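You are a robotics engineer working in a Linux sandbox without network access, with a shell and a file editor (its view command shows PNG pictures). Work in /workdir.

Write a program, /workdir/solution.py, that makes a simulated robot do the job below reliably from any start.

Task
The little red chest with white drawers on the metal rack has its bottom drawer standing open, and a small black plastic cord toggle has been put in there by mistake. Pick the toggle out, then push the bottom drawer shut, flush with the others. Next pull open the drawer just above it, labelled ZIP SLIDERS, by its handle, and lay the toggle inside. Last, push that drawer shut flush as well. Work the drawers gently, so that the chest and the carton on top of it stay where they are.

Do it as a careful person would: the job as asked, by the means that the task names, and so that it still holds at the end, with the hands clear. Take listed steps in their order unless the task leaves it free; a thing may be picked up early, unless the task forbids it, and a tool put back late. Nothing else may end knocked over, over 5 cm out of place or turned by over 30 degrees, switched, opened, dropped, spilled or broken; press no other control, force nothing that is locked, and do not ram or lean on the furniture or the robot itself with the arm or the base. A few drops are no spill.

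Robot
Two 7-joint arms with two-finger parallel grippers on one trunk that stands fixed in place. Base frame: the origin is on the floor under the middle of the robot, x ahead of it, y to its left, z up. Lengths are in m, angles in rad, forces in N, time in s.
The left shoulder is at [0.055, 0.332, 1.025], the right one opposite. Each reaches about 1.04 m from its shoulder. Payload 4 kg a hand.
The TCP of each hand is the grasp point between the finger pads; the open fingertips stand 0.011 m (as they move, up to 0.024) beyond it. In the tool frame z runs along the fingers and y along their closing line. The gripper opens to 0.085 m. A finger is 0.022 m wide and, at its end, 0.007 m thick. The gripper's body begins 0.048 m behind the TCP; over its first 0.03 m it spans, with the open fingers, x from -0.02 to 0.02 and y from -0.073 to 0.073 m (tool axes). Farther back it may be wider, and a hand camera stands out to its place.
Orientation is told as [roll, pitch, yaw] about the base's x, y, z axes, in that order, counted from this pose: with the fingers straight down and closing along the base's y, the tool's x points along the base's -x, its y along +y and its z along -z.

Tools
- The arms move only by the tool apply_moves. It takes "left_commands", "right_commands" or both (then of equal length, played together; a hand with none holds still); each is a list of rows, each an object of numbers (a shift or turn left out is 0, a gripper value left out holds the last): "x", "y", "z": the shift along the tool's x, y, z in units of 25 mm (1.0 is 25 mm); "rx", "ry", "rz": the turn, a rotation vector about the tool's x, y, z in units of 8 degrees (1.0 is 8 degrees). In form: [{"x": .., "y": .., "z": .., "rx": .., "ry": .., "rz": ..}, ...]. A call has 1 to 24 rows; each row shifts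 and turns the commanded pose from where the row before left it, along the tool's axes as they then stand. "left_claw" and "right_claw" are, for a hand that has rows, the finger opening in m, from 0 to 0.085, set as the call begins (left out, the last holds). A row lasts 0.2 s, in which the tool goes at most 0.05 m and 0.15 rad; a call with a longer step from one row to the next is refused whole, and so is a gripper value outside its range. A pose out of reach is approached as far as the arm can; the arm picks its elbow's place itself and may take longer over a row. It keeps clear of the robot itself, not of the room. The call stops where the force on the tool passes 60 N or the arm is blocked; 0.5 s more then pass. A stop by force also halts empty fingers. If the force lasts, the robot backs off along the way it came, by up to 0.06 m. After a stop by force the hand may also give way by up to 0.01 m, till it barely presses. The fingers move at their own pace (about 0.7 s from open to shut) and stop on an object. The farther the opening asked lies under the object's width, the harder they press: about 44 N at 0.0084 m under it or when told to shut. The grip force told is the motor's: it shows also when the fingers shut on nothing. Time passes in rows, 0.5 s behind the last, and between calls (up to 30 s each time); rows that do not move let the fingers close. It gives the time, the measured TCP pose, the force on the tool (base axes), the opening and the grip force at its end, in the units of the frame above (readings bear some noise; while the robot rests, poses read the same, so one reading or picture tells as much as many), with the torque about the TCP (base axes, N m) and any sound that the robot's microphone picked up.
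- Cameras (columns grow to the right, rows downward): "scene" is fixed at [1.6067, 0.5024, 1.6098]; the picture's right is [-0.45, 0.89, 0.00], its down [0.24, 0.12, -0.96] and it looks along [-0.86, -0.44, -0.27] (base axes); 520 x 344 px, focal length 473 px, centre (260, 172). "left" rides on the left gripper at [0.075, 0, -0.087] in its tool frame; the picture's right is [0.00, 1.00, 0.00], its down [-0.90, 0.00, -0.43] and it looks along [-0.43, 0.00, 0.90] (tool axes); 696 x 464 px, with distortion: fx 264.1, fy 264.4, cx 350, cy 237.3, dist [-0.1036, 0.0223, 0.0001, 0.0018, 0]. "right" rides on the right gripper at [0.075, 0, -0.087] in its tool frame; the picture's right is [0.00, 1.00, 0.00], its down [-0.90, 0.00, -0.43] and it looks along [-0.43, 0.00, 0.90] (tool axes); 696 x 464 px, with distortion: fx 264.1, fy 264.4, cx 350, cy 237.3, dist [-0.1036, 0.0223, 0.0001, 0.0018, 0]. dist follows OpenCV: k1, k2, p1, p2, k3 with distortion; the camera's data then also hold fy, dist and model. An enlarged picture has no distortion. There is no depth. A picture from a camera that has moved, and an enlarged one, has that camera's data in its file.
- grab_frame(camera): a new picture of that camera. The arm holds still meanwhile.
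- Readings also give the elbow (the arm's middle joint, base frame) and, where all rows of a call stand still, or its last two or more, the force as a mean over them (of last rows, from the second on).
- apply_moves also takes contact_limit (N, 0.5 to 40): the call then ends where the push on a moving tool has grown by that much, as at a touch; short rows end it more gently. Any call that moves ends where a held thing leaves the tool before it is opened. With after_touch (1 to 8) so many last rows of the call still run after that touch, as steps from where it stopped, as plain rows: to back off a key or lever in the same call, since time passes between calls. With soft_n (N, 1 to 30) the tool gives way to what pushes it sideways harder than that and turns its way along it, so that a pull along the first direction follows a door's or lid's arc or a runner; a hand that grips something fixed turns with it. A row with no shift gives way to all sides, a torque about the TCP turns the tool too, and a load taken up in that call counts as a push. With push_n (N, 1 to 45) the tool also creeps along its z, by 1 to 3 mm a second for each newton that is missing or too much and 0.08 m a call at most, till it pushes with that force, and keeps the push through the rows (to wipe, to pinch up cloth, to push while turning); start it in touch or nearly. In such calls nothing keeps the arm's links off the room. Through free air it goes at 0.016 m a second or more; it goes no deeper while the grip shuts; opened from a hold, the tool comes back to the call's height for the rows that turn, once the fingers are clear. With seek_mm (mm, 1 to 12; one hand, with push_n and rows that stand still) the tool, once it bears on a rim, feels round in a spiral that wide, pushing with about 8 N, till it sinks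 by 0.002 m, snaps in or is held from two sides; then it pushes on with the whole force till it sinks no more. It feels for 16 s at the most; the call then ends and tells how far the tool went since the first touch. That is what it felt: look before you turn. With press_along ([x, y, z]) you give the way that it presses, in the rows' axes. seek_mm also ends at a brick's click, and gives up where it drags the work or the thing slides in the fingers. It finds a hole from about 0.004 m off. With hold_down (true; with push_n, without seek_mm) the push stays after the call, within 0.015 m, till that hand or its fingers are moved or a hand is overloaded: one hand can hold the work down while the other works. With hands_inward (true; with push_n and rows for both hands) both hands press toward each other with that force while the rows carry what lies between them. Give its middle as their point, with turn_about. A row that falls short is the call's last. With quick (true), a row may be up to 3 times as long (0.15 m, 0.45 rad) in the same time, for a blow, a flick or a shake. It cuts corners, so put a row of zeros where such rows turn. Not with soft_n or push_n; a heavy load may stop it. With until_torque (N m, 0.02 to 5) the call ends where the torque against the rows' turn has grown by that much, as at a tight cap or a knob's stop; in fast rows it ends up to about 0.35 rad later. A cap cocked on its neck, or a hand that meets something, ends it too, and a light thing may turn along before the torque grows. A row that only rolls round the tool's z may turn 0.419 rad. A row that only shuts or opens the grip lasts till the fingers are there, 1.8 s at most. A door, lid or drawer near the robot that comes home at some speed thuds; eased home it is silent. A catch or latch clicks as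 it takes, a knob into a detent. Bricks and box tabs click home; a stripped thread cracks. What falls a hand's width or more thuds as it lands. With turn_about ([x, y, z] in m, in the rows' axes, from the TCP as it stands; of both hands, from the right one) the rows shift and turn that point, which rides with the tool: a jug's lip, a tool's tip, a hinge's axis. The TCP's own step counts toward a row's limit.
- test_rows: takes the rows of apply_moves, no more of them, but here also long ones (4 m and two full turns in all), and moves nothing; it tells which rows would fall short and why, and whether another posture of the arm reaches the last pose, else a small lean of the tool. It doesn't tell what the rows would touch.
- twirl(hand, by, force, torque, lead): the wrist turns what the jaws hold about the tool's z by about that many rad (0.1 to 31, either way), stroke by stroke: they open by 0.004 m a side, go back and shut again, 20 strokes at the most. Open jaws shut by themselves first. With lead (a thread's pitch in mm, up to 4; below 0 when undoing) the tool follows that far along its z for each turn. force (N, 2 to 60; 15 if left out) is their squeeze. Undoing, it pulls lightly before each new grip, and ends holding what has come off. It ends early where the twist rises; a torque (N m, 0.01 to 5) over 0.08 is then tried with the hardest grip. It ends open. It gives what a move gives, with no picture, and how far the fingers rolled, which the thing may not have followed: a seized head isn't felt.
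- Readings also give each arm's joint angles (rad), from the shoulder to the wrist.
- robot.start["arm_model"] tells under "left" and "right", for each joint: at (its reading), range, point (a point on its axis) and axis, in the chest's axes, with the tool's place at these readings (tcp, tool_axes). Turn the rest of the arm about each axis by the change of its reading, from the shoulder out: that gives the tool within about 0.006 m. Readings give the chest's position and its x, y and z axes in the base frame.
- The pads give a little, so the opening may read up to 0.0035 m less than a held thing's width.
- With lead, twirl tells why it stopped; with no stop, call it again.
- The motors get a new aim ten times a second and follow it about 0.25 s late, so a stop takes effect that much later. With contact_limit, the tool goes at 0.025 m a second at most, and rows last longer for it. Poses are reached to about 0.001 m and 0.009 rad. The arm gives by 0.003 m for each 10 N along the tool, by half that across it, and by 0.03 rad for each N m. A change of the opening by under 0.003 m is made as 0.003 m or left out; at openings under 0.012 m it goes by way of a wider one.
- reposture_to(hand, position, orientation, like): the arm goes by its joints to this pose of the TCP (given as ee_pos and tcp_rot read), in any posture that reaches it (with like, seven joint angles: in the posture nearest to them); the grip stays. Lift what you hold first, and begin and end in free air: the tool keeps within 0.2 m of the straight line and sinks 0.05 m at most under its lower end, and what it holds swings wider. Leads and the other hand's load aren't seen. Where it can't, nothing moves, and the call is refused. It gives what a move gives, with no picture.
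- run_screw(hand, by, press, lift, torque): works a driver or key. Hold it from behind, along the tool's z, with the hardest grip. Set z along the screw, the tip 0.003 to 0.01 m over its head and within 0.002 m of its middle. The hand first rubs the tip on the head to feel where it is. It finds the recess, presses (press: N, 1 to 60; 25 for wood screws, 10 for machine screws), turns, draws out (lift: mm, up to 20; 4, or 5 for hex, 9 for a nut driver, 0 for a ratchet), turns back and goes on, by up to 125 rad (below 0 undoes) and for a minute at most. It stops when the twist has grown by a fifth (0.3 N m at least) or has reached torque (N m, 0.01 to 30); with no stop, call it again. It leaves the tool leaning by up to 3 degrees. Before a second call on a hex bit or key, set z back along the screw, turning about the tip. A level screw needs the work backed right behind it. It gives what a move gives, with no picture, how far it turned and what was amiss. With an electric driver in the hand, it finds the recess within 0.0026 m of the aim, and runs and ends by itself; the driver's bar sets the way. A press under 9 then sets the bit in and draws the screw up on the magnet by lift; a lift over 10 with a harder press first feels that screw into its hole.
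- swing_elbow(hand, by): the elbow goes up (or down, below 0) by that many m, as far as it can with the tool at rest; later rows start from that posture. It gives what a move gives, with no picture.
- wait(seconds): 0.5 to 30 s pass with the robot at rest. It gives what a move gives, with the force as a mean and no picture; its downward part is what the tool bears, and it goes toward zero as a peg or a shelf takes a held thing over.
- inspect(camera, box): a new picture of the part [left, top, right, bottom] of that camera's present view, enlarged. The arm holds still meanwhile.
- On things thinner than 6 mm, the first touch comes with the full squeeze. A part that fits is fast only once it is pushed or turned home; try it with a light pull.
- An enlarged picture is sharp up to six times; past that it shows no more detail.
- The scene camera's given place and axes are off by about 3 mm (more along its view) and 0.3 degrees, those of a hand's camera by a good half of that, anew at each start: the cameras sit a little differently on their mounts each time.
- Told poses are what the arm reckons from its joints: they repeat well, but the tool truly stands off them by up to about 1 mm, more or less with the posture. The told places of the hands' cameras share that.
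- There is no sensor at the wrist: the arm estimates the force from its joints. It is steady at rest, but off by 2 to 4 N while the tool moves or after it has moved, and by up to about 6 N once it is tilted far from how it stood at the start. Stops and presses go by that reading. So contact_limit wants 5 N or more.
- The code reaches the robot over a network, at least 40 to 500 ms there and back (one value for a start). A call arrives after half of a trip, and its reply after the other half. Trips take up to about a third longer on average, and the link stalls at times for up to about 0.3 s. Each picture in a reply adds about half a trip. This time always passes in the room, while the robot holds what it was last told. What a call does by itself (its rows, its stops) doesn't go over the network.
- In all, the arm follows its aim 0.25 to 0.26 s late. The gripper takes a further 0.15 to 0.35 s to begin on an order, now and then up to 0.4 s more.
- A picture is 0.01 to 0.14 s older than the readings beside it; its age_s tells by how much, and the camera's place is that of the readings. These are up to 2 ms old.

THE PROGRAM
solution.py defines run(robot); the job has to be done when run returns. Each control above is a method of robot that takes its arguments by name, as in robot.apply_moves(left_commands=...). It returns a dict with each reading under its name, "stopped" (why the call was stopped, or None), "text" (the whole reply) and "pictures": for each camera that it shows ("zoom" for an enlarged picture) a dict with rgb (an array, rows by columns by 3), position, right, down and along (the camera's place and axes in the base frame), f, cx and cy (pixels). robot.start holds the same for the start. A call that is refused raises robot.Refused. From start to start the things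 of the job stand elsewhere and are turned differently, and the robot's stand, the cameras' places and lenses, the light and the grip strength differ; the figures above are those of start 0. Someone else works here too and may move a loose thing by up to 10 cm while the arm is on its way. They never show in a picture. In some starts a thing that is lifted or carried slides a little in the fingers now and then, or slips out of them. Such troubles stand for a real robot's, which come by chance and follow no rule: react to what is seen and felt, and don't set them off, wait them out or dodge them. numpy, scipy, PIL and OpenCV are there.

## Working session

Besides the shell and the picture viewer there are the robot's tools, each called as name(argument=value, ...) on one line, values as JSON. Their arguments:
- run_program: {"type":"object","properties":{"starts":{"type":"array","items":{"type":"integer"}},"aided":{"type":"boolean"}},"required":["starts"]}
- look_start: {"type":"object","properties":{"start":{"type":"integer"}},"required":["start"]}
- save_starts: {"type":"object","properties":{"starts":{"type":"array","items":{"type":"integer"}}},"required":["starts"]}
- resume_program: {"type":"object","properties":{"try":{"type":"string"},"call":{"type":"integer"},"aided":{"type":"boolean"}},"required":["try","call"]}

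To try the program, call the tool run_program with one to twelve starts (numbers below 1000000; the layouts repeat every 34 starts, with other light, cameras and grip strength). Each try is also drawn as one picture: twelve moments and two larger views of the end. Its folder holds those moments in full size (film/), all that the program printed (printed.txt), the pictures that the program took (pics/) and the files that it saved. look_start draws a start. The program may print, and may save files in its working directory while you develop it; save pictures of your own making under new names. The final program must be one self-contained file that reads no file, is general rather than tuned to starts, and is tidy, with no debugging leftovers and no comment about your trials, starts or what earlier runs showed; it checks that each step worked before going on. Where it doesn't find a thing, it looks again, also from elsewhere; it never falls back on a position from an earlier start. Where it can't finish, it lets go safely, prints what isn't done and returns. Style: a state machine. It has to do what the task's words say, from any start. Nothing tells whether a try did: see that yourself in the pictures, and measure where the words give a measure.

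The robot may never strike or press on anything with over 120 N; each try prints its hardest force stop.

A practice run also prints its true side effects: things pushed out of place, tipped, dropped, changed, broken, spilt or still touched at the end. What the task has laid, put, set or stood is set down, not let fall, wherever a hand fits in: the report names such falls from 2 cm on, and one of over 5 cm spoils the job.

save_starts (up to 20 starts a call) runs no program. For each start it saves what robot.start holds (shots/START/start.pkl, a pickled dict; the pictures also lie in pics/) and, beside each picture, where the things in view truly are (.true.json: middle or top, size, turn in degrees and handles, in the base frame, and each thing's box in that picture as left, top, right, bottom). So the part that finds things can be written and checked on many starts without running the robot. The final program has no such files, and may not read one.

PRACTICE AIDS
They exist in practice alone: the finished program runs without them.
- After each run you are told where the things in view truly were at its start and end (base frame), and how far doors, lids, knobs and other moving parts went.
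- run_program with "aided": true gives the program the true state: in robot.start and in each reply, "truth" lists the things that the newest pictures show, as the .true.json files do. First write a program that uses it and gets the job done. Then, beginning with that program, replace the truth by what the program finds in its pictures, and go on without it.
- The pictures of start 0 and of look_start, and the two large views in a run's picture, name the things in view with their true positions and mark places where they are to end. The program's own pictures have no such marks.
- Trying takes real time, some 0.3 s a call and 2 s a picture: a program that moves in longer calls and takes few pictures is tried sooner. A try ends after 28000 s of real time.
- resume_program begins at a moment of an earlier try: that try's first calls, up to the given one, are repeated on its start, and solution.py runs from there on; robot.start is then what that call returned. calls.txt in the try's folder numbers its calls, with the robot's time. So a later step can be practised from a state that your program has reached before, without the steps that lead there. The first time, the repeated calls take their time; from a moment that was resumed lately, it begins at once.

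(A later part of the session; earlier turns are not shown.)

run_program(starts=[8,28,36,37,40,41,43,44,45,46,47,48], aided=true)

```text
start 8: the program ran to its end; ended at 81 s after 47 calls; force stops 0; side effects: none; picture: runs/024_start8/film.png
truly, at the start (base frame, m): cord toggle middle [0.65, -0.433, 1.099], turned -95.0 degrees; zip teeth drawer middle [0.709, -0.404, 1.102], slid to 0.12 (shut 0.0, open 0.128); zip sliders drawer middle [0.709, -0.524, 1.16], slid to 0.0 (shut 0.0, open 0.128); cut bundle middle [0.23, -0.505, 1.125], turned -95.0 degrees; cut bundle middle [0.23, -0.505, 1.095], turned -90.0 degrees; pattern block middle [0.41, -0.595, 1.19], turned -180.0 degrees
truly, at the end (base frame, m): cord toggle middle [0.726, -0.45, 1.099], turned -95.0 degrees; zip teeth drawer middle [0.709, -0.404, 1.102], slid to 0.12 (shut 0.0, open 0.128); zip sliders drawer middle [0.709, -0.524, 1.16], slid to 0.0 (shut 0.0, open 0.128); zip ends drawer middle [0.709, -0.524, 1.218], slid to 0.0 (shut 0.0, open 0.128); zip pullers drawer middle [0.709, -0.524, 1.276], slid to 0.0 (shut 0.0, open 0.128); little chest middle [0.709, -0.53, 1.2], turned -180.0 degrees; sealed carton middle [0.699, -0.53, 1.37], turned -180.0 degrees; pattern block middle [0.41, -0.595, 1.19], turned -180.0 degrees
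truly, parts that move: zip teeth drawer slides from 0 (shut) to 128 (open) mm: 120 at the start, 120 to 120 on the way, 120 at the end; zip sliders drawer slides from 0 (shut) to 128 (open) mm: 0 at the start, 0 to 0 on the way, 0 at the end; zip pullers drawer slides from 0 (shut) to 128 (open) mm: 0 at the start, 0 to 0 on the way, 0 at the end; zip ends drawer slides from 0 (shut) to 128 (open) mm: 0 at the start, 0 to 0 on the way, 0 at the end
Stopped: the fingers cannot get at the toggle. Not done: take the toggle out; shut the bottom drawer; open the ZIP SLIDERS drawer; lay the toggle in it; shut the ZIP SLIDERS drawer.
cfrDcfr cpu 11 chest share 0.79 err [-1.1, -0.0, 1.6] yaw -0.27

start 28: the program ran to its end; ended at 392 s after 213 calls; force stops 0; side effects: none; picture: runs/024_start28/film.png
truly, at the start (base frame, m): zip teeth drawer middle [0.6, -0.527, 1.102], slid to 0.12 (shut 0.0, open 0.128); zip sliders drawer middle [0.6, -0.647, 1.16], slid to 0.0 (shut 0.0, open 0.128); cut bundle middle [0.18, -0.555, 1.125], turned -95.0 degrees; cut bundle middle [0.18, -0.555, 1.095], turned -90.0 degrees; pattern block middle [0.36, -0.645, 1.19], turned -180.0 degrees
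truly, at the end (base frame, m): cord toggle middle [0.6, -0.628, 1.157], turned 104.0 degrees; zip teeth drawer middle [0.6, -0.647, 1.102], slid to 0.0 (shut 0.0, open 0.128); zip sliders drawer middle [0.6, -0.647, 1.16], slid to 0.0 (shut 0.0, open 0.128); zip ends drawer middle [0.6, -0.647, 1.218], slid to 0.0 (shut 0.0, open 0.128); zip pullers drawer middle [0.6, -0.647, 1.276], slid to 0.0 (shut 0.0, open 0.128); little chest middle [0.6, -0.653, 1.2], turned -180.0 degrees; sealed carton middle [0.59, -0.653, 1.37], turned -180.0 degrees; pattern block middle [0.36, -0.645, 1.19], turned -180.0 degrees; cut bundle middle [0.18, -0.555, 1.125], turned -95.0 degrees; cut bundle middle [0.18, -0.555, 1.095], turned -90.0 degrees; label basket middle [0.6, -0.685, 0.92], turned -180.0 degrees; bag of cords middle [0.561, -0.608, 1.61], turned -180.0 degrees
truly, parts that move: zip teeth drawer slides from 0 (shut) to 128 (open) mm: 120 at the start, -0 to 120 on the way, 0 at the end; zip sliders drawer slides from 0 (shut) to 128 (open) mm: 0 at the start, 0 to 117.7 on the way, 0 at the end; zip ends drawer slides from 0 (shut) to 128 (open) mm: 0 at the start, 0 to 0 on the way, 0 at the end; zip pullers drawer slides from 0 (shut) to 128 (open) mm: 0 at the start, 0 to 0 on the way, 0 at the end
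Done: the toggle lies in the ZIP SLIDERS drawer, and both drawers are shut.
cfrDcfrDcfrTLfSOfrTLfS cpu 29 chest share 0.75 at [598.5, -652.8, 1080.4] yaw -0.71; REFUSED#89 reposture_to it found no way there; nothing moved; REFUSED#90 reposture_to it found no way there; nothing moved; REFUSED#91 reposture_to it found no way there; nothing moved; chest share 0.78 err [-0.5, -0.6, 0.9] yaw -0.20; repost#175 7.0s off 0.01

start 36: the program ran to its end; ended at 318 s after 161 calls; force stops 0; side effects: none; picture: runs/024_start36/film.png
truly, at the start (base frame, m): cord toggle middle [0.635, -0.476, 1.099], turned -28.0 degrees; zip teeth drawer middle [0.6, -0.451, 1.102], slid to 0.12 (shut 0.0, open 0.128); zip sliders drawer middle [0.6, -0.571, 1.16], slid to 0.0 (shut 0.0, open 0.128); cut bundle middle [0.18, -0.505, 1.125], turned -95.0 degrees; cut bundle middle [0.18, -0.505, 1.095], turned -90.0 degrees; pattern block middle [0.36, -0.595, 1.19], turned -180.0 degrees; zip pullers drawer middle [0.6, -0.571, 1.276], slid to 0.0 (shut 0.0, open 0.128); zip ends drawer middle [0.6, -0.571, 1.218], slid to 0.0 (shut 0.0, open 0.128); sealed carton middle [0.59, -0.577, 1.37], turned -180.0 degrees; little chest middle [0.6, -0.577, 1.2], turned -180.0 degrees
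truly, at the end (base frame, m): cord toggle middle [0.6, -0.551, 1.157], turned -80.0 degrees; zip teeth drawer middle [0.6, -0.57, 1.102], slid to 0.0 (shut 0.0, open 0.128); zip sliders drawer middle [0.6, -0.57, 1.16], slid to 0.0 (shut 0.0, open 0.128); zip ends drawer middle [0.6, -0.57, 1.218], slid to 0.0 (shut 0.0, open 0.128); zip pullers drawer middle [0.6, -0.57, 1.276], slid to 0.0 (shut 0.0, open 0.128); little chest middle [0.6, -0.576, 1.2], turned -180.0 degrees; sealed carton middle [0.591, -0.577, 1.37], turned -180.0 degrees; pattern block middle [0.36, -0.595, 1.19], turned -180.0 degrees; cut bundle middle [0.18, -0.505, 1.125], turned -95.0 degrees; cut bundle middle [0.18, -0.505, 1.095], turned -90.0 degrees; bag of cords middle [0.561, -0.558, 1.61], turned -180.0 degrees; label basket middle [0.6, -0.635, 0.92], turned -180.0 degrees
truly, parts that move: zip teeth drawer slides from 0 (shut) to 128 (open) mm: 120 at the start, -0 to 120 on the way, 0 at the end; zip sliders drawer slides from 0 (shut) to 128 (open) mm: 0 at the start, 0 to 117.5 on the way, 0 at the end; zip pullers drawer slides from 0 (shut) to 128 (open) mm: 0 at the start, 0 to 0 on the way, 0 at the end; zip ends drawer slides from 0 (shut) to 128 (open) mm: 0 at the start, 0 to 0 on the way, 0 at the end
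Done: the toggle lies in the ZIP SLIDERS drawer, and both drawers are shut.
cfrTfrTLfSOfrTLfS cpu 21 repost#40 7.6s off 0.06; chest share 0.75 err [-0.3, -0.1, -0.8] yaw -0.14; repost#127 7.0s off 0.01

start 37: the program ran to its end; ended at 353 s after 169 calls; force stops 0; side effects: none; picture: runs/024_start37/film.png
truly, at the start (base frame, m): cord toggle middle [0.499, -0.406, 1.099], turned 10.0 degrees; zip teeth drawer middle [0.55, -0.454, 1.102], slid to 0.12 (shut 0.0, open 0.128); zip sliders drawer middle [0.55, -0.574, 1.16], slid to 0.0 (shut 0.0, open 0.128); cut bundle middle [0.13, -0.505, 1.125], turned -95.0 degrees; pattern block middle [0.31, -0.595, 1.19], turned -180.0 degrees; cut bundle middle [0.13, -0.505, 1.095], turned -90.0 degrees; zip pullers drawer middle [0.55, -0.574, 1.276], slid to 0.0 (shut 0.0, open 0.128); zip ends drawer middle [0.55, -0.574, 1.218], slid to 0.0 (shut 0.0, open 0.128); sealed carton middle [0.54, -0.58, 1.37], turned -180.0 degrees; little chest middle [0.55, -0.58, 1.2], turned -180.0 degrees; bag of cords middle [0.511, -0.558, 1.61], turned -180.0 degrees
truly, at the end (base frame, m): cord toggle middle [0.547, -0.551, 1.157], turned 100.0 degrees; zip teeth drawer middle [0.55, -0.572, 1.102], slid to 0.0 (shut 0.0, open 0.128); zip sliders drawer middle [0.55, -0.572, 1.16], slid to 0.0 (shut 0.0, open 0.128); zip ends drawer middle [0.55, -0.572, 1.218], slid to 0.0 (shut 0.0, open 0.128); zip pullers drawer middle [0.55, -0.572, 1.276], slid to 0.0 (shut 0.0, open 0.128); little chest middle [0.55, -0.579, 1.2], turned 180.0 degrees; sealed carton middle [0.54, -0.579, 1.37], turned 180.0 degrees; pattern block middle [0.31, -0.595, 1.19], turned -180.0 degrees; cut bundle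 middle [0.13, -0.505, 1.125], turned -95.0 degrees; cut bundle middle [0.13, -0.505, 1.095], turned -90.0 degrees; bag of cords middle [0.511, -0.558, 1.61], turned -180.0 degrees; label basket middle [0.55, -0.635, 0.92], turned -180.0 degrees
truly, parts that move: zip teeth drawer slides from 0 (shut) to 128 (open) mm: 120 at the start, -0 to 120 on the way, 0 at the end; zip sliders drawer slides from 0 (shut) to 128 (open) mm: 0 at the start, 0 to 116.6 on the way, 0 at the end; zip pullers drawer slides from 0 (shut) to 128 (open) mm: 0 at the start, 0 to 0 on the way, 0 at the end; zip ends drawer slides from 0 (shut) to 128 (open) mm: 0 at the start, 0 to 0 on the way, 0 at the end
Done: the toggle lies in the ZIP SLIDERS drawer, and both drawers are shut.
cfrTfrTLfSOfrTLfS cpu 21 repost#112 7.0s off 0.01; repost#131 6.6s off 0.01; #165 heard: thud

start 40: the program ran to its end; ended at 205 s after 113 calls; force stops 0; side effects: none; picture: runs/024_start40/film.png
truly, at the start (base frame, m): cord toggle middle [0.557, -0.419, 1.099], turned -3.0 degrees; zip teeth drawer middle [0.6, -0.465, 1.102], slid to 0.12 (shut 0.0, open 0.128); zip sliders drawer middle [0.6, -0.585, 1.16], slid to 0.0 (shut 0.0, open 0.128); cut bundle middle [0.18, -0.505, 1.125], turned -95.0 degrees; pattern block middle [0.36, -0.595, 1.19], turned -180.0 degrees; cut bundle middle [0.18, -0.505, 1.095], turned -90.0 degrees; zip pullers drawer middle [0.6, -0.585, 1.276], slid to 0.0 (shut 0.0, open 0.128); zip ends drawer middle [0.6, -0.585, 1.218], slid to 0.0 (shut 0.0, open 0.128); sealed carton middle [0.59, -0.591, 1.37], turned -180.0 degrees; little chest middle [0.6, -0.591, 1.2], turned -180.0 degrees
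truly, at the end (base frame, m): zip teeth drawer middle [0.6, -0.465, 1.102], slid to 0.12 (shut 0.0, open 0.128); zip sliders drawer middle [0.6, -0.585, 1.16], slid to 0.0 (shut 0.0, open 0.128); zip ends drawer middle [0.6, -0.585, 1.218], slid to 0.0 (shut 0.0, open 0.128); little chest middle [0.6, -0.591, 1.2], turned -180.0 degrees; zip pullers drawer middle [0.6, -0.585, 1.276], slid to 0.0 (shut 0.0, open 0.128); pattern block middle [0.36, -0.595, 1.19], turned -180.0 degrees; sealed carton middle [0.59, -0.591, 1.37], turned -180.0 degrees; cut bundle middle [0.18, -0.505, 1.125], turned -95.0 degrees; cut bundle middle [0.18, -0.505, 1.095], turned -90.0 degrees; label basket middle [0.6, -0.635, 0.92], turned -180.0 degrees; bag of cords middle [0.561, -0.558, 1.61], turned -180.0 degrees
truly, parts that move: zip teeth drawer slides from 0 (shut) to 128 (open) mm: 120 at the start, 120 to 120 on the way, 120 at the end; zip sliders drawer slides from 0 (shut) to 128 (open) mm: 0 at the start, 0 to 0 on the way, 0 at the end; zip pullers drawer slides from 0 (shut) to 128 (open) mm: 0 at the start, 0 to 0 on the way, 0 at the end; zip ends drawer slides from 0 (shut) to 128 (open) mm: 0 at the start, 0 to 0 on the way, 0 at the end
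Stopped: the toggle is neither in the open drawer nor on the table. Not done: take the toggle out; shut the bottom drawer; open the ZIP SLIDERS drawer; lay the toggle in it; shut the ZIP SLIDERS drawer.
cfrTfrTLf cpu 13 chest share 0.67 err [0.6, -3.4, -1.3] yaw -0.68; no rim #19; no rim #40; no rim #89; no rim #94; no rim #98; no rim #103; no rim #109

start 41: the program ran to its end; ended at 269 s after 144 calls; force stops 0; side effects: none; picture: runs/024_start41/film.png
truly, at the start (base frame, m): cord toggle middle [0.568, -0.452, 1.099], turned -137.0 degrees; zip teeth drawer middle [0.5, -0.481, 1.102], slid to 0.12 (shut 0.0, open 0.128); zip sliders drawer middle [0.5, -0.601, 1.16], slid to 0.0 (shut 0.0, open 0.128); pattern block middle [0.26, -0.595, 1.19], turned -180.0 degrees; cut bundle middle [0.08, -0.505, 1.125], turned -95.0 degrees; cut bundle middle [0.08, -0.505, 1.095], turned -90.0 degrees; zip pullers drawer middle [0.5, -0.601, 1.276], slid to 0.0 (shut 0.0, open 0.128); zip ends drawer middle [0.5, -0.601, 1.218], slid to 0.0 (shut 0.0, open 0.128); sealed carton middle [0.49, -0.607, 1.37], turned -180.0 degrees; little chest middle [0.5, -0.607, 1.2], turned -180.0 degrees; bag of cords middle [0.46, -0.558, 1.61], turned -180.0 degrees
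truly, at the end (base frame, m): cord toggle middle [0.501, -0.592, 1.157], turned -180.0 degrees; zip teeth drawer middle [0.5, -0.599, 1.102], slid to 0.0004 (shut 0.0, open 0.128); zip sliders drawer middle [0.5, -0.599, 1.16], slid to 0.0001 (shut 0.0, open 0.128); zip ends drawer middle [0.5, -0.599, 1.218], slid to 0.0 (shut 0.0, open 0.128); zip pullers drawer middle [0.5, -0.599, 1.276], slid to 0.0 (shut 0.0, open 0.128); little chest middle [0.5, -0.605, 1.2], turned -180.0 degrees; sealed carton middle [0.49, -0.606, 1.37], turned -180.0 degrees; pattern block middle [0.26, -0.595, 1.19], turned -180.0 degrees; cut bundle middle [0.08, -0.505, 1.125], turned -95.0 degrees; cut bundle middle [0.08, -0.505, 1.095], turned -90.0 degrees; label basket middle [0.5, -0.635, 0.92], turned -180.0 degrees; bag of cords middle [0.46, -0.558, 1.61], turned -180.0 degrees
truly, parts that move: zip teeth drawer slides from 0 (shut) to 128 (open) mm: 120 at the start, 0.4 to 120 on the way, 0.4 at the end; zip sliders drawer slides from 0 (shut) to 128 (open) mm: 0 at the start, 0 to 116.2 on the way, 0.1 at the end; zip pullers drawer slides from 0 (shut) to 128 (open) mm: 0 at the start, 0 to 0 on the way, 0 at the end; zip ends drawer slides from 0 (shut) to 128 (open) mm: 0 at the start, 0 to 0 on the way, 0 at the end
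Done: the toggle lies in the ZIP SLIDERS drawer, and both drawers are shut.
cfrTLfSOfrTLfS cpu 21 repost#109 12.4s off 0.01; #140 heard: thud

start 43: the program ran to its end; ended at 352 s after 176 calls; force stops 0; side effects: none; picture: runs/024_start43/film.png
truly, at the start (base frame, m): cord toggle middle [0.565, -0.392, 1.099], turned 78.0 degrees; zip teeth drawer middle [0.593, -0.404, 1.102], slid to 0.12 (shut 0.0, open 0.128); zip sliders drawer middle [0.593, -0.524, 1.16], slid to 0.0 (shut 0.0, open 0.128); pattern block middle [0.31, -0.595, 1.19], turned -180.0 degrees; cut bundle middle [0.13, -0.505, 1.125], turned -95.0 degrees; cut bundle middle [0.13, -0.505, 1.095], turned -90.0 degrees; zip pullers drawer middle [0.593, -0.524, 1.276], slid to 0.0 (shut 0.0, open 0.128); zip ends drawer middle [0.593, -0.524, 1.218], slid to 0.0 (shut 0.0, open 0.128); sealed carton middle [0.583, -0.53, 1.37], turned -180.0 degrees; little chest middle [0.593, -0.53, 1.2], turned -180.0 degrees; bag of cords middle [0.51, -0.558, 1.61], turned -180.0 degrees
truly, at the end (base frame, m): cord toggle middle [0.882, 0.003, 0.446], turned 24.0 degrees; zip teeth drawer middle [0.593, -0.523, 1.102], slid to 0.0007 (shut 0.0, open 0.128); zip sliders drawer middle [0.593, -0.406, 1.16], slid to 0.1172 (shut 0.0, open 0.128)
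truly, parts that move: zip teeth drawer slides from 0 (shut) to 128 (open) mm: 120 at the start, 0.7 to 120 on the way, 0.7 at the end; zip sliders drawer slides from 0 (shut) to 128 (open) mm: 0 at the start, 0 to 117.2 on the way, 117.2 at the end; zip pullers drawer slides from 0 (shut) to 128 (open) mm: 0 at the start, 0 to 0 on the way, 0 at the end; zip ends drawer slides from 0 (shut) to 128 (open) mm: 0 at the start, 0 to 0 on the way, 0 at the end
Stopped: the toggle is neither in the open drawer nor on the table. Not done: lay the toggle in it; shut the ZIP SLIDERS drawer.
cfrTLfSOfrTLf cpu 28 #67 heard: thud; repost#90 7.3s off 0.01; repost#113 10.5s off 0.04; stop#113 e held thing left the tool; the commanded pose is now the measured one [-0.5, 2.0, -1.3]; #113 heard: thud, thud; repost#152 6.4s off 0.01

start 44: the program ran to its end; ended at 267 s after 154 calls; force stops 0; side effects: none; picture: runs/024_start44/film.png
truly, at the start (base frame, m): cord toggle middle [0.562, -0.472, 1.099], turned -111.0 degrees; zip teeth drawer middle [0.6, -0.519, 1.102], slid to 0.12 (shut 0.0, open 0.128); zip sliders drawer middle [0.6, -0.639, 1.16], slid to 0.0 (shut 0.0, open 0.128); cut bundle middle [0.18, -0.555, 1.125], turned -95.0 degrees; cut bundle middle [0.18, -0.555, 1.095], turned -90.0 degrees; pattern block middle [0.36, -0.645, 1.19], turned -180.0 degrees; zip pullers drawer middle [0.6, -0.639, 1.276], slid to 0.0 (shut 0.0, open 0.128); zip ends drawer middle [0.6, -0.639, 1.218], slid to 0.0 (shut 0.0, open 0.128); sealed carton middle [0.59, -0.645, 1.37], turned -180.0 degrees; little chest middle [0.6, -0.645, 1.2], turned -180.0 degrees
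truly, at the end (base frame, m): cord toggle middle [0.6, -0.63, 1.157], turned -80.0 degrees; zip teeth drawer middle [0.6, -0.637, 1.102], slid to 0.0 (shut 0.0, open 0.128); zip sliders drawer middle [0.6, -0.637, 1.16], slid to 0.0 (shut 0.0, open 0.128); zip ends drawer middle [0.6, -0.637, 1.218], slid to 0.0 (shut 0.0, open 0.128); zip pullers drawer middle [0.6, -0.637, 1.276], slid to 0.0 (shut 0.0, open 0.128); little chest middle [0.6, -0.643, 1.2], turned -180.0 degrees; sealed carton middle [0.591, -0.644, 1.37], turned -180.0 degrees; pattern block middle [0.36, -0.645, 1.19], turned -180.0 degrees; cut bundle middle [0.18, -0.555, 1.125], turned -95.0 degrees; cut bundle middle [0.18, -0.555, 1.095], turned -90.0 degrees; label basket middle [0.6, -0.685, 0.92], turned -180.0 degrees
truly, parts that move: zip teeth drawer slides from 0 (shut) to 128 (open) mm: 120 at the start, -0 to 120 on the way, 0 at the end; zip sliders drawer slides from 0 (shut) to 128 (open) mm: 0 at the start, 0 to 116.5 on the way, 0 at the end; zip pullers drawer slides from 0 (shut) to 128 (open) mm: 0 at the start, 0 to 0 on the way, 0 at the end; zip ends drawer slides from 0 (shut) to 128 (open) mm: 0 at the start, 0 to 0 on the way, 0 at the end
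Done: the toggle lies in the ZIP SLIDERS drawer, and both drawers are shut.
cfrTLfSOfrTLfS cpu 17 REFUSED#40 reposture_to it found no way there; nothing moved; REFUSED#41 reposture_to it found no way there; nothing moved; REFUSED#42 reposture_to it found no way there; nothing moved; REFUSED#43 reposture_to it found no way there; nothing moved; REFUSED#44 reposture_to it found no way there; nothing moved; REFUSED#45 reposture_to it found no way there; nothing moved; REFUSED#46 reposture_to it found no way there; nothing moved; REFUSED#47 reposture_to it found no way there; nothing moved; REFU

start 45: the program ran to its end; ended at 348 s after 180 calls; force stops 0; side effects: none; picture: runs/024_start45/film.png
truly, at the start (base frame, m): cord toggle middle [0.67, -0.452, 1.099], turned 146.0 degrees; zip teeth drawer middle [0.6, -0.486, 1.102], slid to 0.12 (shut 0.0, open 0.128); zip sliders drawer middle [0.6, -0.606, 1.16], slid to 0.0 (shut 0.0, open 0.128); cut bundle middle [0.18, -0.555, 1.125], turned -95.0 degrees; cut bundle middle [0.18, -0.555, 1.095], turned -90.0 degrees; pattern block middle [0.36, -0.645, 1.19], turned -180.0 degrees; zip pullers drawer middle [0.6, -0.606, 1.276], slid to 0.0 (shut 0.0, open 0.128); zip ends drawer middle [0.6, -0.606, 1.218], slid to 0.0 (shut 0.0, open 0.128); sealed carton middle [0.59, -0.612, 1.37], turned -180.0 degrees; little chest middle [0.6, -0.612, 1.2], turned -180.0 degrees
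truly, at the end (base frame, m): cord toggle middle [0.601, -0.598, 1.157], turned 111.0 degrees; zip teeth drawer middle [0.6, -0.605, 1.102], slid to 0.0002 (shut 0.0, open 0.128); zip sliders drawer middle [0.6, -0.605, 1.16], slid to 0.0 (shut 0.0, open 0.128); zip ends drawer middle [0.6, -0.605, 1.218], slid to 0.0 (shut 0.0, open 0.128); zip pullers drawer middle [0.6, -0.605, 1.276], slid to 0.0 (shut 0.0, open 0.128); little chest middle [0.6, -0.612, 1.2], turned 180.0 degrees; sealed carton middle [0.59, -0.612, 1.37], turned 180.0 degrees; pattern block middle [0.36, -0.645, 1.19], turned -180.0 degrees; cut bundle middle [0.18, -0.555, 1.125], turned -95.0 degrees; cut bundle middle [0.18, -0.555, 1.095], turned -90.0 degrees; bag of cords middle [0.56, -0.608, 1.61], turned -180.0 degrees; label basket middle [0.6, -0.685, 0.92], turned -180.0 degrees
truly, parts that move: zip teeth drawer slides from 0 (shut) to 128 (open) mm: 120 at the start, 0.2 to 120 on the way, 0.2 at the end; zip sliders drawer slides from 0 (shut) to 128 (open) mm: 0 at the start, 0 to 117.7 on the way, 0 at the end; zip pullers drawer slides from 0 (shut) to 128 (open) mm: 0 at the start, 0 to 0 on the way, 0 at the end; zip ends drawer slides from 0 (shut) to 128 (open) mm: 0 at the start, 0 to 0 on the way, 0 at the end
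Done: the toggle lies in the ZIP SLIDERS drawer, and both drawers are shut.
cfrDcfrTLfSOfrTLfS cpu 34 repost#117 9.6s off 0.01; repost#139 10.6s off 0.03

start 46: the program ran to its end; ended at 319 s after 150 calls; force stops 0; side effects: none; picture: runs/024_start46/film.png
truly, at the start (base frame, m): zip teeth drawer middle [0.548, -0.404, 1.102], slid to 0.12 (shut 0.0, open 0.128); zip sliders drawer middle [0.548, -0.524, 1.16], slid to 0.0 (shut 0.0, open 0.128); cut bundle middle [0.18, -0.505, 1.125], turned -95.0 degrees; cut bundle middle [0.18, -0.505, 1.095], turned -90.0 degrees; pattern block middle [0.36, -0.595, 1.19], turned -180.0 degrees; zip pullers drawer middle [0.548, -0.524, 1.276], slid to 0.0 (shut 0.0, open 0.128); zip ends drawer middle [0.548, -0.524, 1.218], slid to 0.0 (shut 0.0, open 0.128); sealed carton middle [0.538, -0.53, 1.37], turned -180.0 degrees; little chest middle [0.548, -0.53, 1.2], turned -180.0 degrees
truly, at the end (base frame, m): cord toggle middle [0.546, -0.518, 1.157], turned -180.0 degrees; zip teeth drawer middle [0.548, -0.523, 1.102], slid to 0.0 (shut 0.0, open 0.128); zip sliders drawer middle [0.548, -0.523, 1.16], slid to 0.0 (shut 0.0, open 0.128); zip ends drawer middle [0.548, -0.523, 1.218], slid to 0.0 (shut 0.0, open 0.128); zip pullers drawer middle [0.548, -0.523, 1.276], slid to 0.0 (shut 0.0, open 0.128); little chest middle [0.548, -0.529, 1.2], turned -180.0 degrees; sealed carton middle [0.538, -0.53, 1.37], turned -180.0 degrees; pattern block middle [0.36, -0.595, 1.19], turned -180.0 degrees; cut bundle middle [0.18, -0.505, 1.125], turned -95.0 degrees; cut bundle middle [0.18, -0.505, 1.095], turned -90.0 degrees
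truly, parts that move: zip teeth drawer slides from 0 (shut) to 128 (open) mm: 120 at the start, -0 to 120 on the way, 0 at the end; zip sliders drawer slides from 0 (shut) to 128 (open) mm: 0 at the start, 0 to 116.7 on the way, 0 at the end; zip pullers drawer slides from 0 (shut) to 128 (open) mm: 0 at the start, 0 to 0 on the way, 0 at the end; zip ends drawer slides from 0 (shut) to 128 (open) mm: 0 at the start, 0 to 0 on the way, 0 at the end
Done: the toggle lies in the ZIP SLIDERS drawer, and both drawers are shut.
cfrTLfSOfrTLfS cpu 18 repost#32 8.8s off 2.67; chest share 0.76 err [0.6, -0.3, 0.1] yaw -0.12; chest share 0.77 err [0.6, -0.7, -0.3] yaw -0.12; repost#112 9.4s off 0.03

start 47: the program ran to its end; ended at 313 s after 165 calls; force stops 0; side effects: none; picture: runs/024_start47/film.png
truly, at the start (base frame, m): cord toggle middle [0.452, -0.382, 1.099], turned -20.0 degrees; zip teeth drawer middle [0.5, -0.437, 1.102], slid to 0.12 (shut 0.0, open 0.128); zip sliders drawer middle [0.5, -0.557, 1.16], slid to 0.0 (shut 0.0, open 0.128); pattern block middle [0.26, -0.595, 1.19], turned -180.0 degrees; cut bundle middle [0.08, -0.505, 1.125], turned -95.0 degrees; cut bundle middle [0.08, -0.505, 1.095], turned -90.0 degrees; zip pullers drawer middle [0.5, -0.557, 1.276], slid to 0.0 (shut 0.0, open 0.128); zip ends drawer middle [0.5, -0.557, 1.218], slid to 0.0 (shut 0.0, open 0.128); sealed carton middle [0.49, -0.563, 1.37], turned -180.0 degrees; little chest middle [0.5, -0.563, 1.2], turned -180.0 degrees; bag of cords middle [0.46, -0.558, 1.61], turned -180.0 degrees
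truly, at the end (base frame, m): cord toggle middle [0.501, -0.535, 1.157], turned 105.0 degrees; zip teeth drawer middle [0.5, -0.555, 1.102], slid to 0.0 (shut 0.0, open 0.128); zip sliders drawer middle [0.5, -0.555, 1.16], slid to 0.0 (shut 0.0, open 0.128); zip ends drawer middle [0.5, -0.555, 1.218], slid to 0.0 (shut 0.0, open 0.128); zip pullers drawer middle [0.5, -0.555, 1.276], slid to 0.0 (shut 0.0, open 0.128); little chest middle [0.5, -0.562, 1.2], turned 180.0 degrees; sealed carton middle [0.49, -0.562, 1.37], turned 180.0 degrees; pattern block middle [0.26, -0.595, 1.19], turned -180.0 degrees; cut bundle middle [0.08, -0.505, 1.125], turned -95.0 degrees; cut bundle middle [0.08, -0.505, 1.095], turned -90.0 degrees; bag of cords middle [0.46, -0.558, 1.61], turned -180.0 degrees; label basket middle [0.5, -0.635, 0.92], turned -180.0 degrees
truly, parts that move: zip teeth drawer slides from 0 (shut) to 128 (open) mm: 120 at the start, -0 to 120 on the way, 0 at the end; zip sliders drawer slides from 0 (shut) to 128 (open) mm: 0 at the start, 0 to 116.2 on the way, 0 at the end; zip pullers drawer slides from 0 (shut) to 128 (open) mm: 0 at the start, 0 to 0 on the way, 0 at the end; zip ends drawer slides from 0 (shut) to 128 (open) mm: 0 at the start, 0 to 0 on the way, 0 at the end
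Done: the toggle lies in the ZIP SLIDERS drawer, and both drawers are shut.
cfrTLfSOfrTfrTLfS cpu 21 #71 heard: thud; chest share 0.77 err [0.3, 0.7, -0.5] yaw -0.03; repost#96 6.3s off 0.04

start 48: the program ran to its end; ended at 265 s after 141 calls; force stops 0; side effects: none; picture: runs/024_start48/film.png
truly, at the start (base frame, m): cord toggle middle [0.481, -0.401, 1.099], turned -164.0 degrees; zip teeth drawer middle [0.497, -0.405, 1.102], slid to 0.12 (shut 0.0, open 0.128); zip sliders drawer middle [0.495, -0.525, 1.16], slid to 0.0 (shut 0.0, open 0.128); cut bundle middle [0.13, -0.505, 1.125], turned -95.0 degrees; pattern block middle [0.31, -0.595, 1.19], turned -180.0 degrees; cut bundle middle [0.13, -0.505, 1.095], turned -90.0 degrees; zip pullers drawer middle [0.495, -0.525, 1.276], slid to 0.0 (shut 0.0, open 0.128); zip ends drawer middle [0.495, -0.525, 1.218], slid to 0.0 (shut 0.0, open 0.128); sealed carton middle [0.483, -0.53, 1.37], turned 180.0 degrees; little chest middle [0.495, -0.531, 1.2], turned 179.0 degrees; bag of cords middle [0.51, -0.558, 1.61], turned -180.0 degrees
truly, at the end (base frame, m): cord toggle middle [0.497, -0.512, 1.157], turned -180.0 degrees; zip teeth drawer middle [0.496, -0.527, 1.102], slid to 0.0 (shut 0.0, open 0.128); zip sliders drawer middle [0.496, -0.527, 1.16], slid to 0.0 (shut 0.0, open 0.128); zip ends drawer middle [0.496, -0.527, 1.218], slid to 0.0 (shut 0.0, open 0.128); zip pullers drawer middle [0.496, -0.527, 1.276], slid to 0.0 (shut 0.0, open 0.128); little chest middle [0.496, -0.533, 1.2], turned 180.0 degrees; sealed carton middle [0.484, -0.532, 1.37], turned -180.0 degrees; pattern block middle [0.31, -0.595, 1.19], turned -180.0 degrees; cut bundle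 middle [0.13, -0.505, 1.125], turned -95.0 degrees; cut bundle middle [0.13, -0.505, 1.095], turned -90.0 degrees
truly, parts that move: zip teeth drawer slides from 0 (shut) to 128 (open) mm: 120 at the start, -0 to 120 on the way, 0 at the end; zip sliders drawer slides from 0 (shut) to 128 (open) mm: 0 at the start, 0 to 118.3 on the way, 0 at the end; zip pullers drawer slides from 0 (shut) to 128 (open) mm: 0 at the start, 0 to 0 on the way, 0 at the end; zip ends drawer slides from 0 (shut) to 128 (open) mm: 0 at the start, 0 to 0 on the way, 0 at the end
Done: the toggle lies in the ZIP SLIDERS drawer, and both drawers are shut.
cfrTLfSOfrTLfS cpu 18 repost#103 8.9s off 0.02; no rim #116
```

```bash
cd /workdir; sed -n '/^reach_for_toggle #9/,$p' runs/024_start43/log.txt | grep -v '^left_\|^t:' | cut -c1-220 | head -60; echo ======; grep -v '^left_\|^t:' runs/024_start40/log.txt | cut -c1-200 | head -70
```

```text
reach_for_toggle #96 t=212
  plan tilt 20 az 13 xz -0.3 yz 0.0 open 0.036 gap 32.3 firm True eye [-0.4, 0.3, -5.3]
take_toggle #106 t=240
    stop#108 ommanded pose now lies on the row's line, as far along as the tool got [-2.3, 0.8, 1.5]
  touch -3.4 table z 0.7574
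  shut to 22.0
lay_toggle #112 t=254
    repost#113 10.5s off 0.04
      from [-1.8  -1.1  -1.88  1.03 -1.27  1.34 -2.29] like [-1.88 -0.97 -1.9   1.03 -1.13  1.41 -1.72] got [-1.87 -0.99 -1.87  1.03 -1.17  1.43 -1.74]
right_ee_pos: [0.4894, 0.2036, 0.978]
right_tcp_rot: [-0.178, -0.278, 1.725]
right_ft_force: [-0.5, 2.0, -1.3]
right_wrist_torque: [-0.27, -0.13, -0.1]
right_grip_width: 0.0
right_grasp_force: 29.0
right_joint angles: [-1.868, -0.988, -1.866, 1.028, -1.173, 1.428, -1.744]
right_elbow: [0.1512
    stop#113 e held thing left the tool; the commanded pose is now the measured one [-0.5, 2.0, -1.3]
    #113 heard: thud, thud
    repost#120 2.6s off 0.08
      from [-2.26 -0.16 -1.97  1.01 -0.31  1.86  1.68] like [-2.5  -0.5  -2.11  0.84 -0.    1.71  2.18] got [-2.48 -0.52 -2.02  0.84 -0.06  1.71  2.21]
find_toggle #120 t=283
    repost#124 2.7s off 0.09
      from [-2.36 -0.54 -1.98  0.7   0.19  1.58  1.45] like [-2.32 -0.53 -1.96  0.74  0.12  1.62  0.86] got [-2.3  -0.56 -1.87  0.74  0.05  1.62  0.89]
    repost#125 2.8s off 0.08
      from [-2.3  -0.56 -1.87  0.74  0.05  1.62  0.89] like [-2.28 -0.53 -1.94  0.78  0.05  1.66  0.27] got [-2.27 -0.55 -1.86  0.78 -0.01  1.66  0.3 ]
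    repost#126 3.1s off 0.03
      from [-2.27 -0.55 -1.86  0.78 -0.01  1.66  0.3 ] like [-2.24 -0.52 -1.92  0.82 -0.01  1.7  -0.32] got [-2.25 -0.51 -1.95  0.83  0.01  1.7  -0.34]
    repost#127 2.7s off 0.09
      from [-2.25 -0.51 -1.95  0.83  0.01  1.7  -0.34] like [-2.2  -0.51 -1.9   0.86 -0.08  1.74 -0.91] got [-2.18 -0.54 -1.81  0.86 -0.14  1.74 -0.87]
  rim err [-1.2, 0.5, -0.1] yaw -0.09
  toggle none #129 at [64.0, 43.9, 6.0] true [289.5, 389.1, -704.9]
  toggle none #130 at [88.0, -20.1, 6.0] true [289.5, 389.1, -704.9]
  toggle none #131 at [88.0, 39.9, 6.0] true [289.5, 389.1, -704.9]
  toggle none #132 at [-88.0, 42.9, 6.0] true [289.5, 389.1, -704.9]
  rim err [-1.3, 1.0, -0.2] yaw 0.11
  toggle none #135 at [-3.0, -91.1, 6.0] true [291.2, 387.5, -704.8]
  toggle none #136 at [88.0, 25.9, 6.0] true [291.2, 387.5, -704.8]
  toggle none #137 at [-32.0, -92.1, 6.0] true [291.2, 387.5, -704.8]
  toggle none #138 at [88.0, -48.1, 6.0] true [291.2, 387.5, -704.8]
  rim err [-0.8, 0.9, -0.2] yaw 0.01
  toggle none #141 at [87.0, 24.9, 6.0] true [289.9, 388.2, -704.8]
  toggle none #142 at [-34.0, -91.1, 6.0] true [289.9, 388.2, -704.8]
  toggle none #143 at [36.0, -91.1, 6.0] true [289.9, 388.2, -704.8]
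  toggle none #144 at [60.0, -90.1, 6.0] true [289.9, 388.2, -704.8]
    repost#145 5.3s off 0.06
      from [-1.98 -0.79 -1.66  1.12 -0.    1.52 -1.19] like [-2.09 -0.74 -1.77  0.88  0.21  1.49 -1.09] got [-2.09 -0.76 -1.71  0.88  0.15  1.49 -1.06]
  rim err [-1.0, 0.6, -0.8] yaw -0.09
  toggle none #148 at [-16.0, 50.9, 6.0] true [289.3, 389.0, -704.2]
  toggle none #149 at [88.0, -27.1, 6.0] true [289.3, 389.0, -704.2]
  toggle none #150 at [61.0, -76.1, 6.0] true [289.3, 389.0, -704.2]
  toggle none #151 at [88.0, 44.9, 6.0] true [289.3, 389.0, -704.2]
    repost#152 6.4s off 0.01
      from [-2.55 -0.46 -2.26  0.77 -0.04  1.9  -1.13] like [-2.32 -0.56 -2.28  0.79  0.04  1.49 -0.62] got [-2.31 -0.56 -2.27  0.79  0.04  1.48 -0.61]
right_ee_pos: [0.6369, -0.2024, 1.2426]
right_tcp_rot: [0.138, 0.639, 2.707]
right_ft_force: [0.7, -0.1, -0.4]
right_wrist_torque: [-0.09, -0.06, 0.1]
right_grip_width: 0.0851
right_grasp_force: 0.1
======
find_table #0 t=0
make_room #0 t=0
find_chest #3 t=8
    repost#4 2.7s off 0.12
      from [ 1.9  -0.25  0.95  1.23  0.23  2.05  2.83] like [ 1.83 -0.1   1.01  1.21  0.26  2.01  2.3 ] got [ 1.71 -0.08  0.93  1.21  0.23  2.01  2.33]
    repost#5 2.7s off 0.16
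      from [ 1.71 -0.08  0.93  1.21  0.23  2.01  2.33] like [1.77 0.05 1.08 1.2  0.28 1.98 1.77] got [1.63 0.05 0.91 1.2  0.29 1.98 1.75]
    repost#6 2.7s off 0.09
      from [1.63 0.05 0.91 1.2  0.29 1.98 1.75] like [1.71 0.21 1.14 1.18 0.31 1.95 1.23] got [1.66 0.19 1.05 1.18 0.34 1.96 1.2 ]
  search 3.07 err [0.7, -1.6, 0.0] yaw -1.24
  chest share 0.86 err [1.0, -3.1, 0.0] yaw -0.68
look_at_chest #13 t=29
  chest share 0.67 err [0.6, -3.4, -1.3] yaw -0.68
  out 120.1 expected 128.0 true 0.12 
find_toggle #16 t=33
  no rim #19
  toggle #20 drawer [-44.6, 30.0] 88 err [0.0, 0.2, -1.3] 0 tilt 0
reach_for_toggle #20 t=39
  plan tilt 12 az -2 xz -0.2 yz 0.0 open 0.026 gap 5.6 firm True eye [-3.0, -1.1, -1.4]
take_toggle #28 t=62
find_toggle #32 t=70
  no rim #40
  toggle #41 drawer [21.3, 19.6] 94 err [-0.1, -1.0, -1.3] 7 tilt 0
reach_for_toggle #41 t=88
  plan tilt 20 az 4 xz -0.3 yz 0.0 open 0.026 gap 12.8 firm True eye [-3.0, -1.1, -1.3]
take_toggle #49 t=112
  shut to 12.1
lay_toggle #53 t=120
    repost#54 4.3s off 0.01
      from [0.22 0.61 0.47 0.64 0.08 1.87 1.82] like [ 0.54  0.78 -0.    0.78  0.33  1.47  2.18] got [ 0.53  0.78 -0.01  0.78  0.33  1.47  2.18]
    stop#57 ommanded pose now lies on the row's line, as far along as the tool got [-0.6, 0.5, 0.2]
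  touch 4.6 table z 0.7500
find_toggle #60 t=140
  toggle none #68 at [133.0, 69.0, 6.0] true [-0.7, -0.6, 8.4]
  toggle none #69 at [82.0, 174.0, 6.0] true [-0.7, -0.6, 8.4]
  toggle none #70 at [-119.0, 199.0, 6.0] true [-0.7, -0.6, 8.4]
  toggle none #71 at [165.0, 199.0, 6.0] true [-0.7, -0.6, 8.4]
  toggle none #74 at [136.0, 115.0, 6.0] true [-0.7, -0.6, 8.4]
  toggle none #75 at [-121.0, 199.0, 6.0] true [-0.7, -0.6, 8.4]
  toggle none #78 at [-18.0, 179.0, 6.0] true [-0.7, -0.6, 8.4]
  toggle none #79 at [-68.0, 199.0, 6.0] true [-0.7, -0.6, 8.4]
  toggle none #80 at [199.0, 130.0, 6.0] true [-0.7, -0.6, 8.4]
  toggle none #83 at [86.0, 158.0, 6.0] true [-0.7, -0.6, 8.4]
  toggle none #84 at [20.0, 193.0, 6.0] true [-0.7, -0.6, 8.4]
    repost#85 4.8s off 0.02
      from [ 0.84  0.26  0.17  1.71 -0.3   0.69  0.47] like [ 0.77  0.36  0.35  1.48 -0.22  0.97  0.01] got [ 0.78  0.36  0.37  1.48 -0.24  0.96  0.03]
  no rim #89
  toggle none #90 at [88.0, 52.1, 6.0] true [-119.2, 748.0, -328.7]
  toggle none #91 at [-75.0, -82.9, 6.0] true [-119.2, 748.0, -328.7]
  toggle none #92 at [88.0, -79.9, 6.0] true [-119.2, 748.0, -328.7]
  no rim #94
  toggle none #95 at [84.0, -82.9, 6.0] true [-119.2, 748.0, -328.7]
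  toggle none #96 at [-88.0, -87.9, 6.0] true [-119.2, 748.0, -328.7]
  no rim #98
  toggle none #99 at [-35.0, -85.9, 6.0] true [-119.2, 748.0, -328.7]
  toggle none #100 at [84.0, -84.9, 6.0] true [-119.2, 748.0, -328.7]
  toggle none #101 at [-88.0, -89.9, 6.0] true [-119.2, 748.0, -328.7]
  no rim #103
  toggle none #104 at [17.0, -84.9, 6.0] true [-119.2, 748.0, -328.7]
  toggle none #105 at [84.0, 30.1, 6.0] true [-119.2, 748.0, -328.7]
  toggle none #106 at [-31.0, -86.9, 6.0] true [-119.2, 748.0, -328.7]
  toggle none #107 at [57.0, -83.9, 6.0] true [-119.2, 748.0, -328.7]
  no rim #109
  toggle none #110 at [85.0, 10.1, 6.0] true [-119.2, 748.0, -328.7]
  toggle none #111 at [65.0, -71.9, 6.0] true [-119.2, 748.0, -328.7]
  toggle none #112 at [86.0, 52.1, 6.0] true [-119.2, 748.0, -328.7]
  toggle none #113 at [81.0, -71.9, 6.0] true [-119.2, 748.0, -328.7]
```

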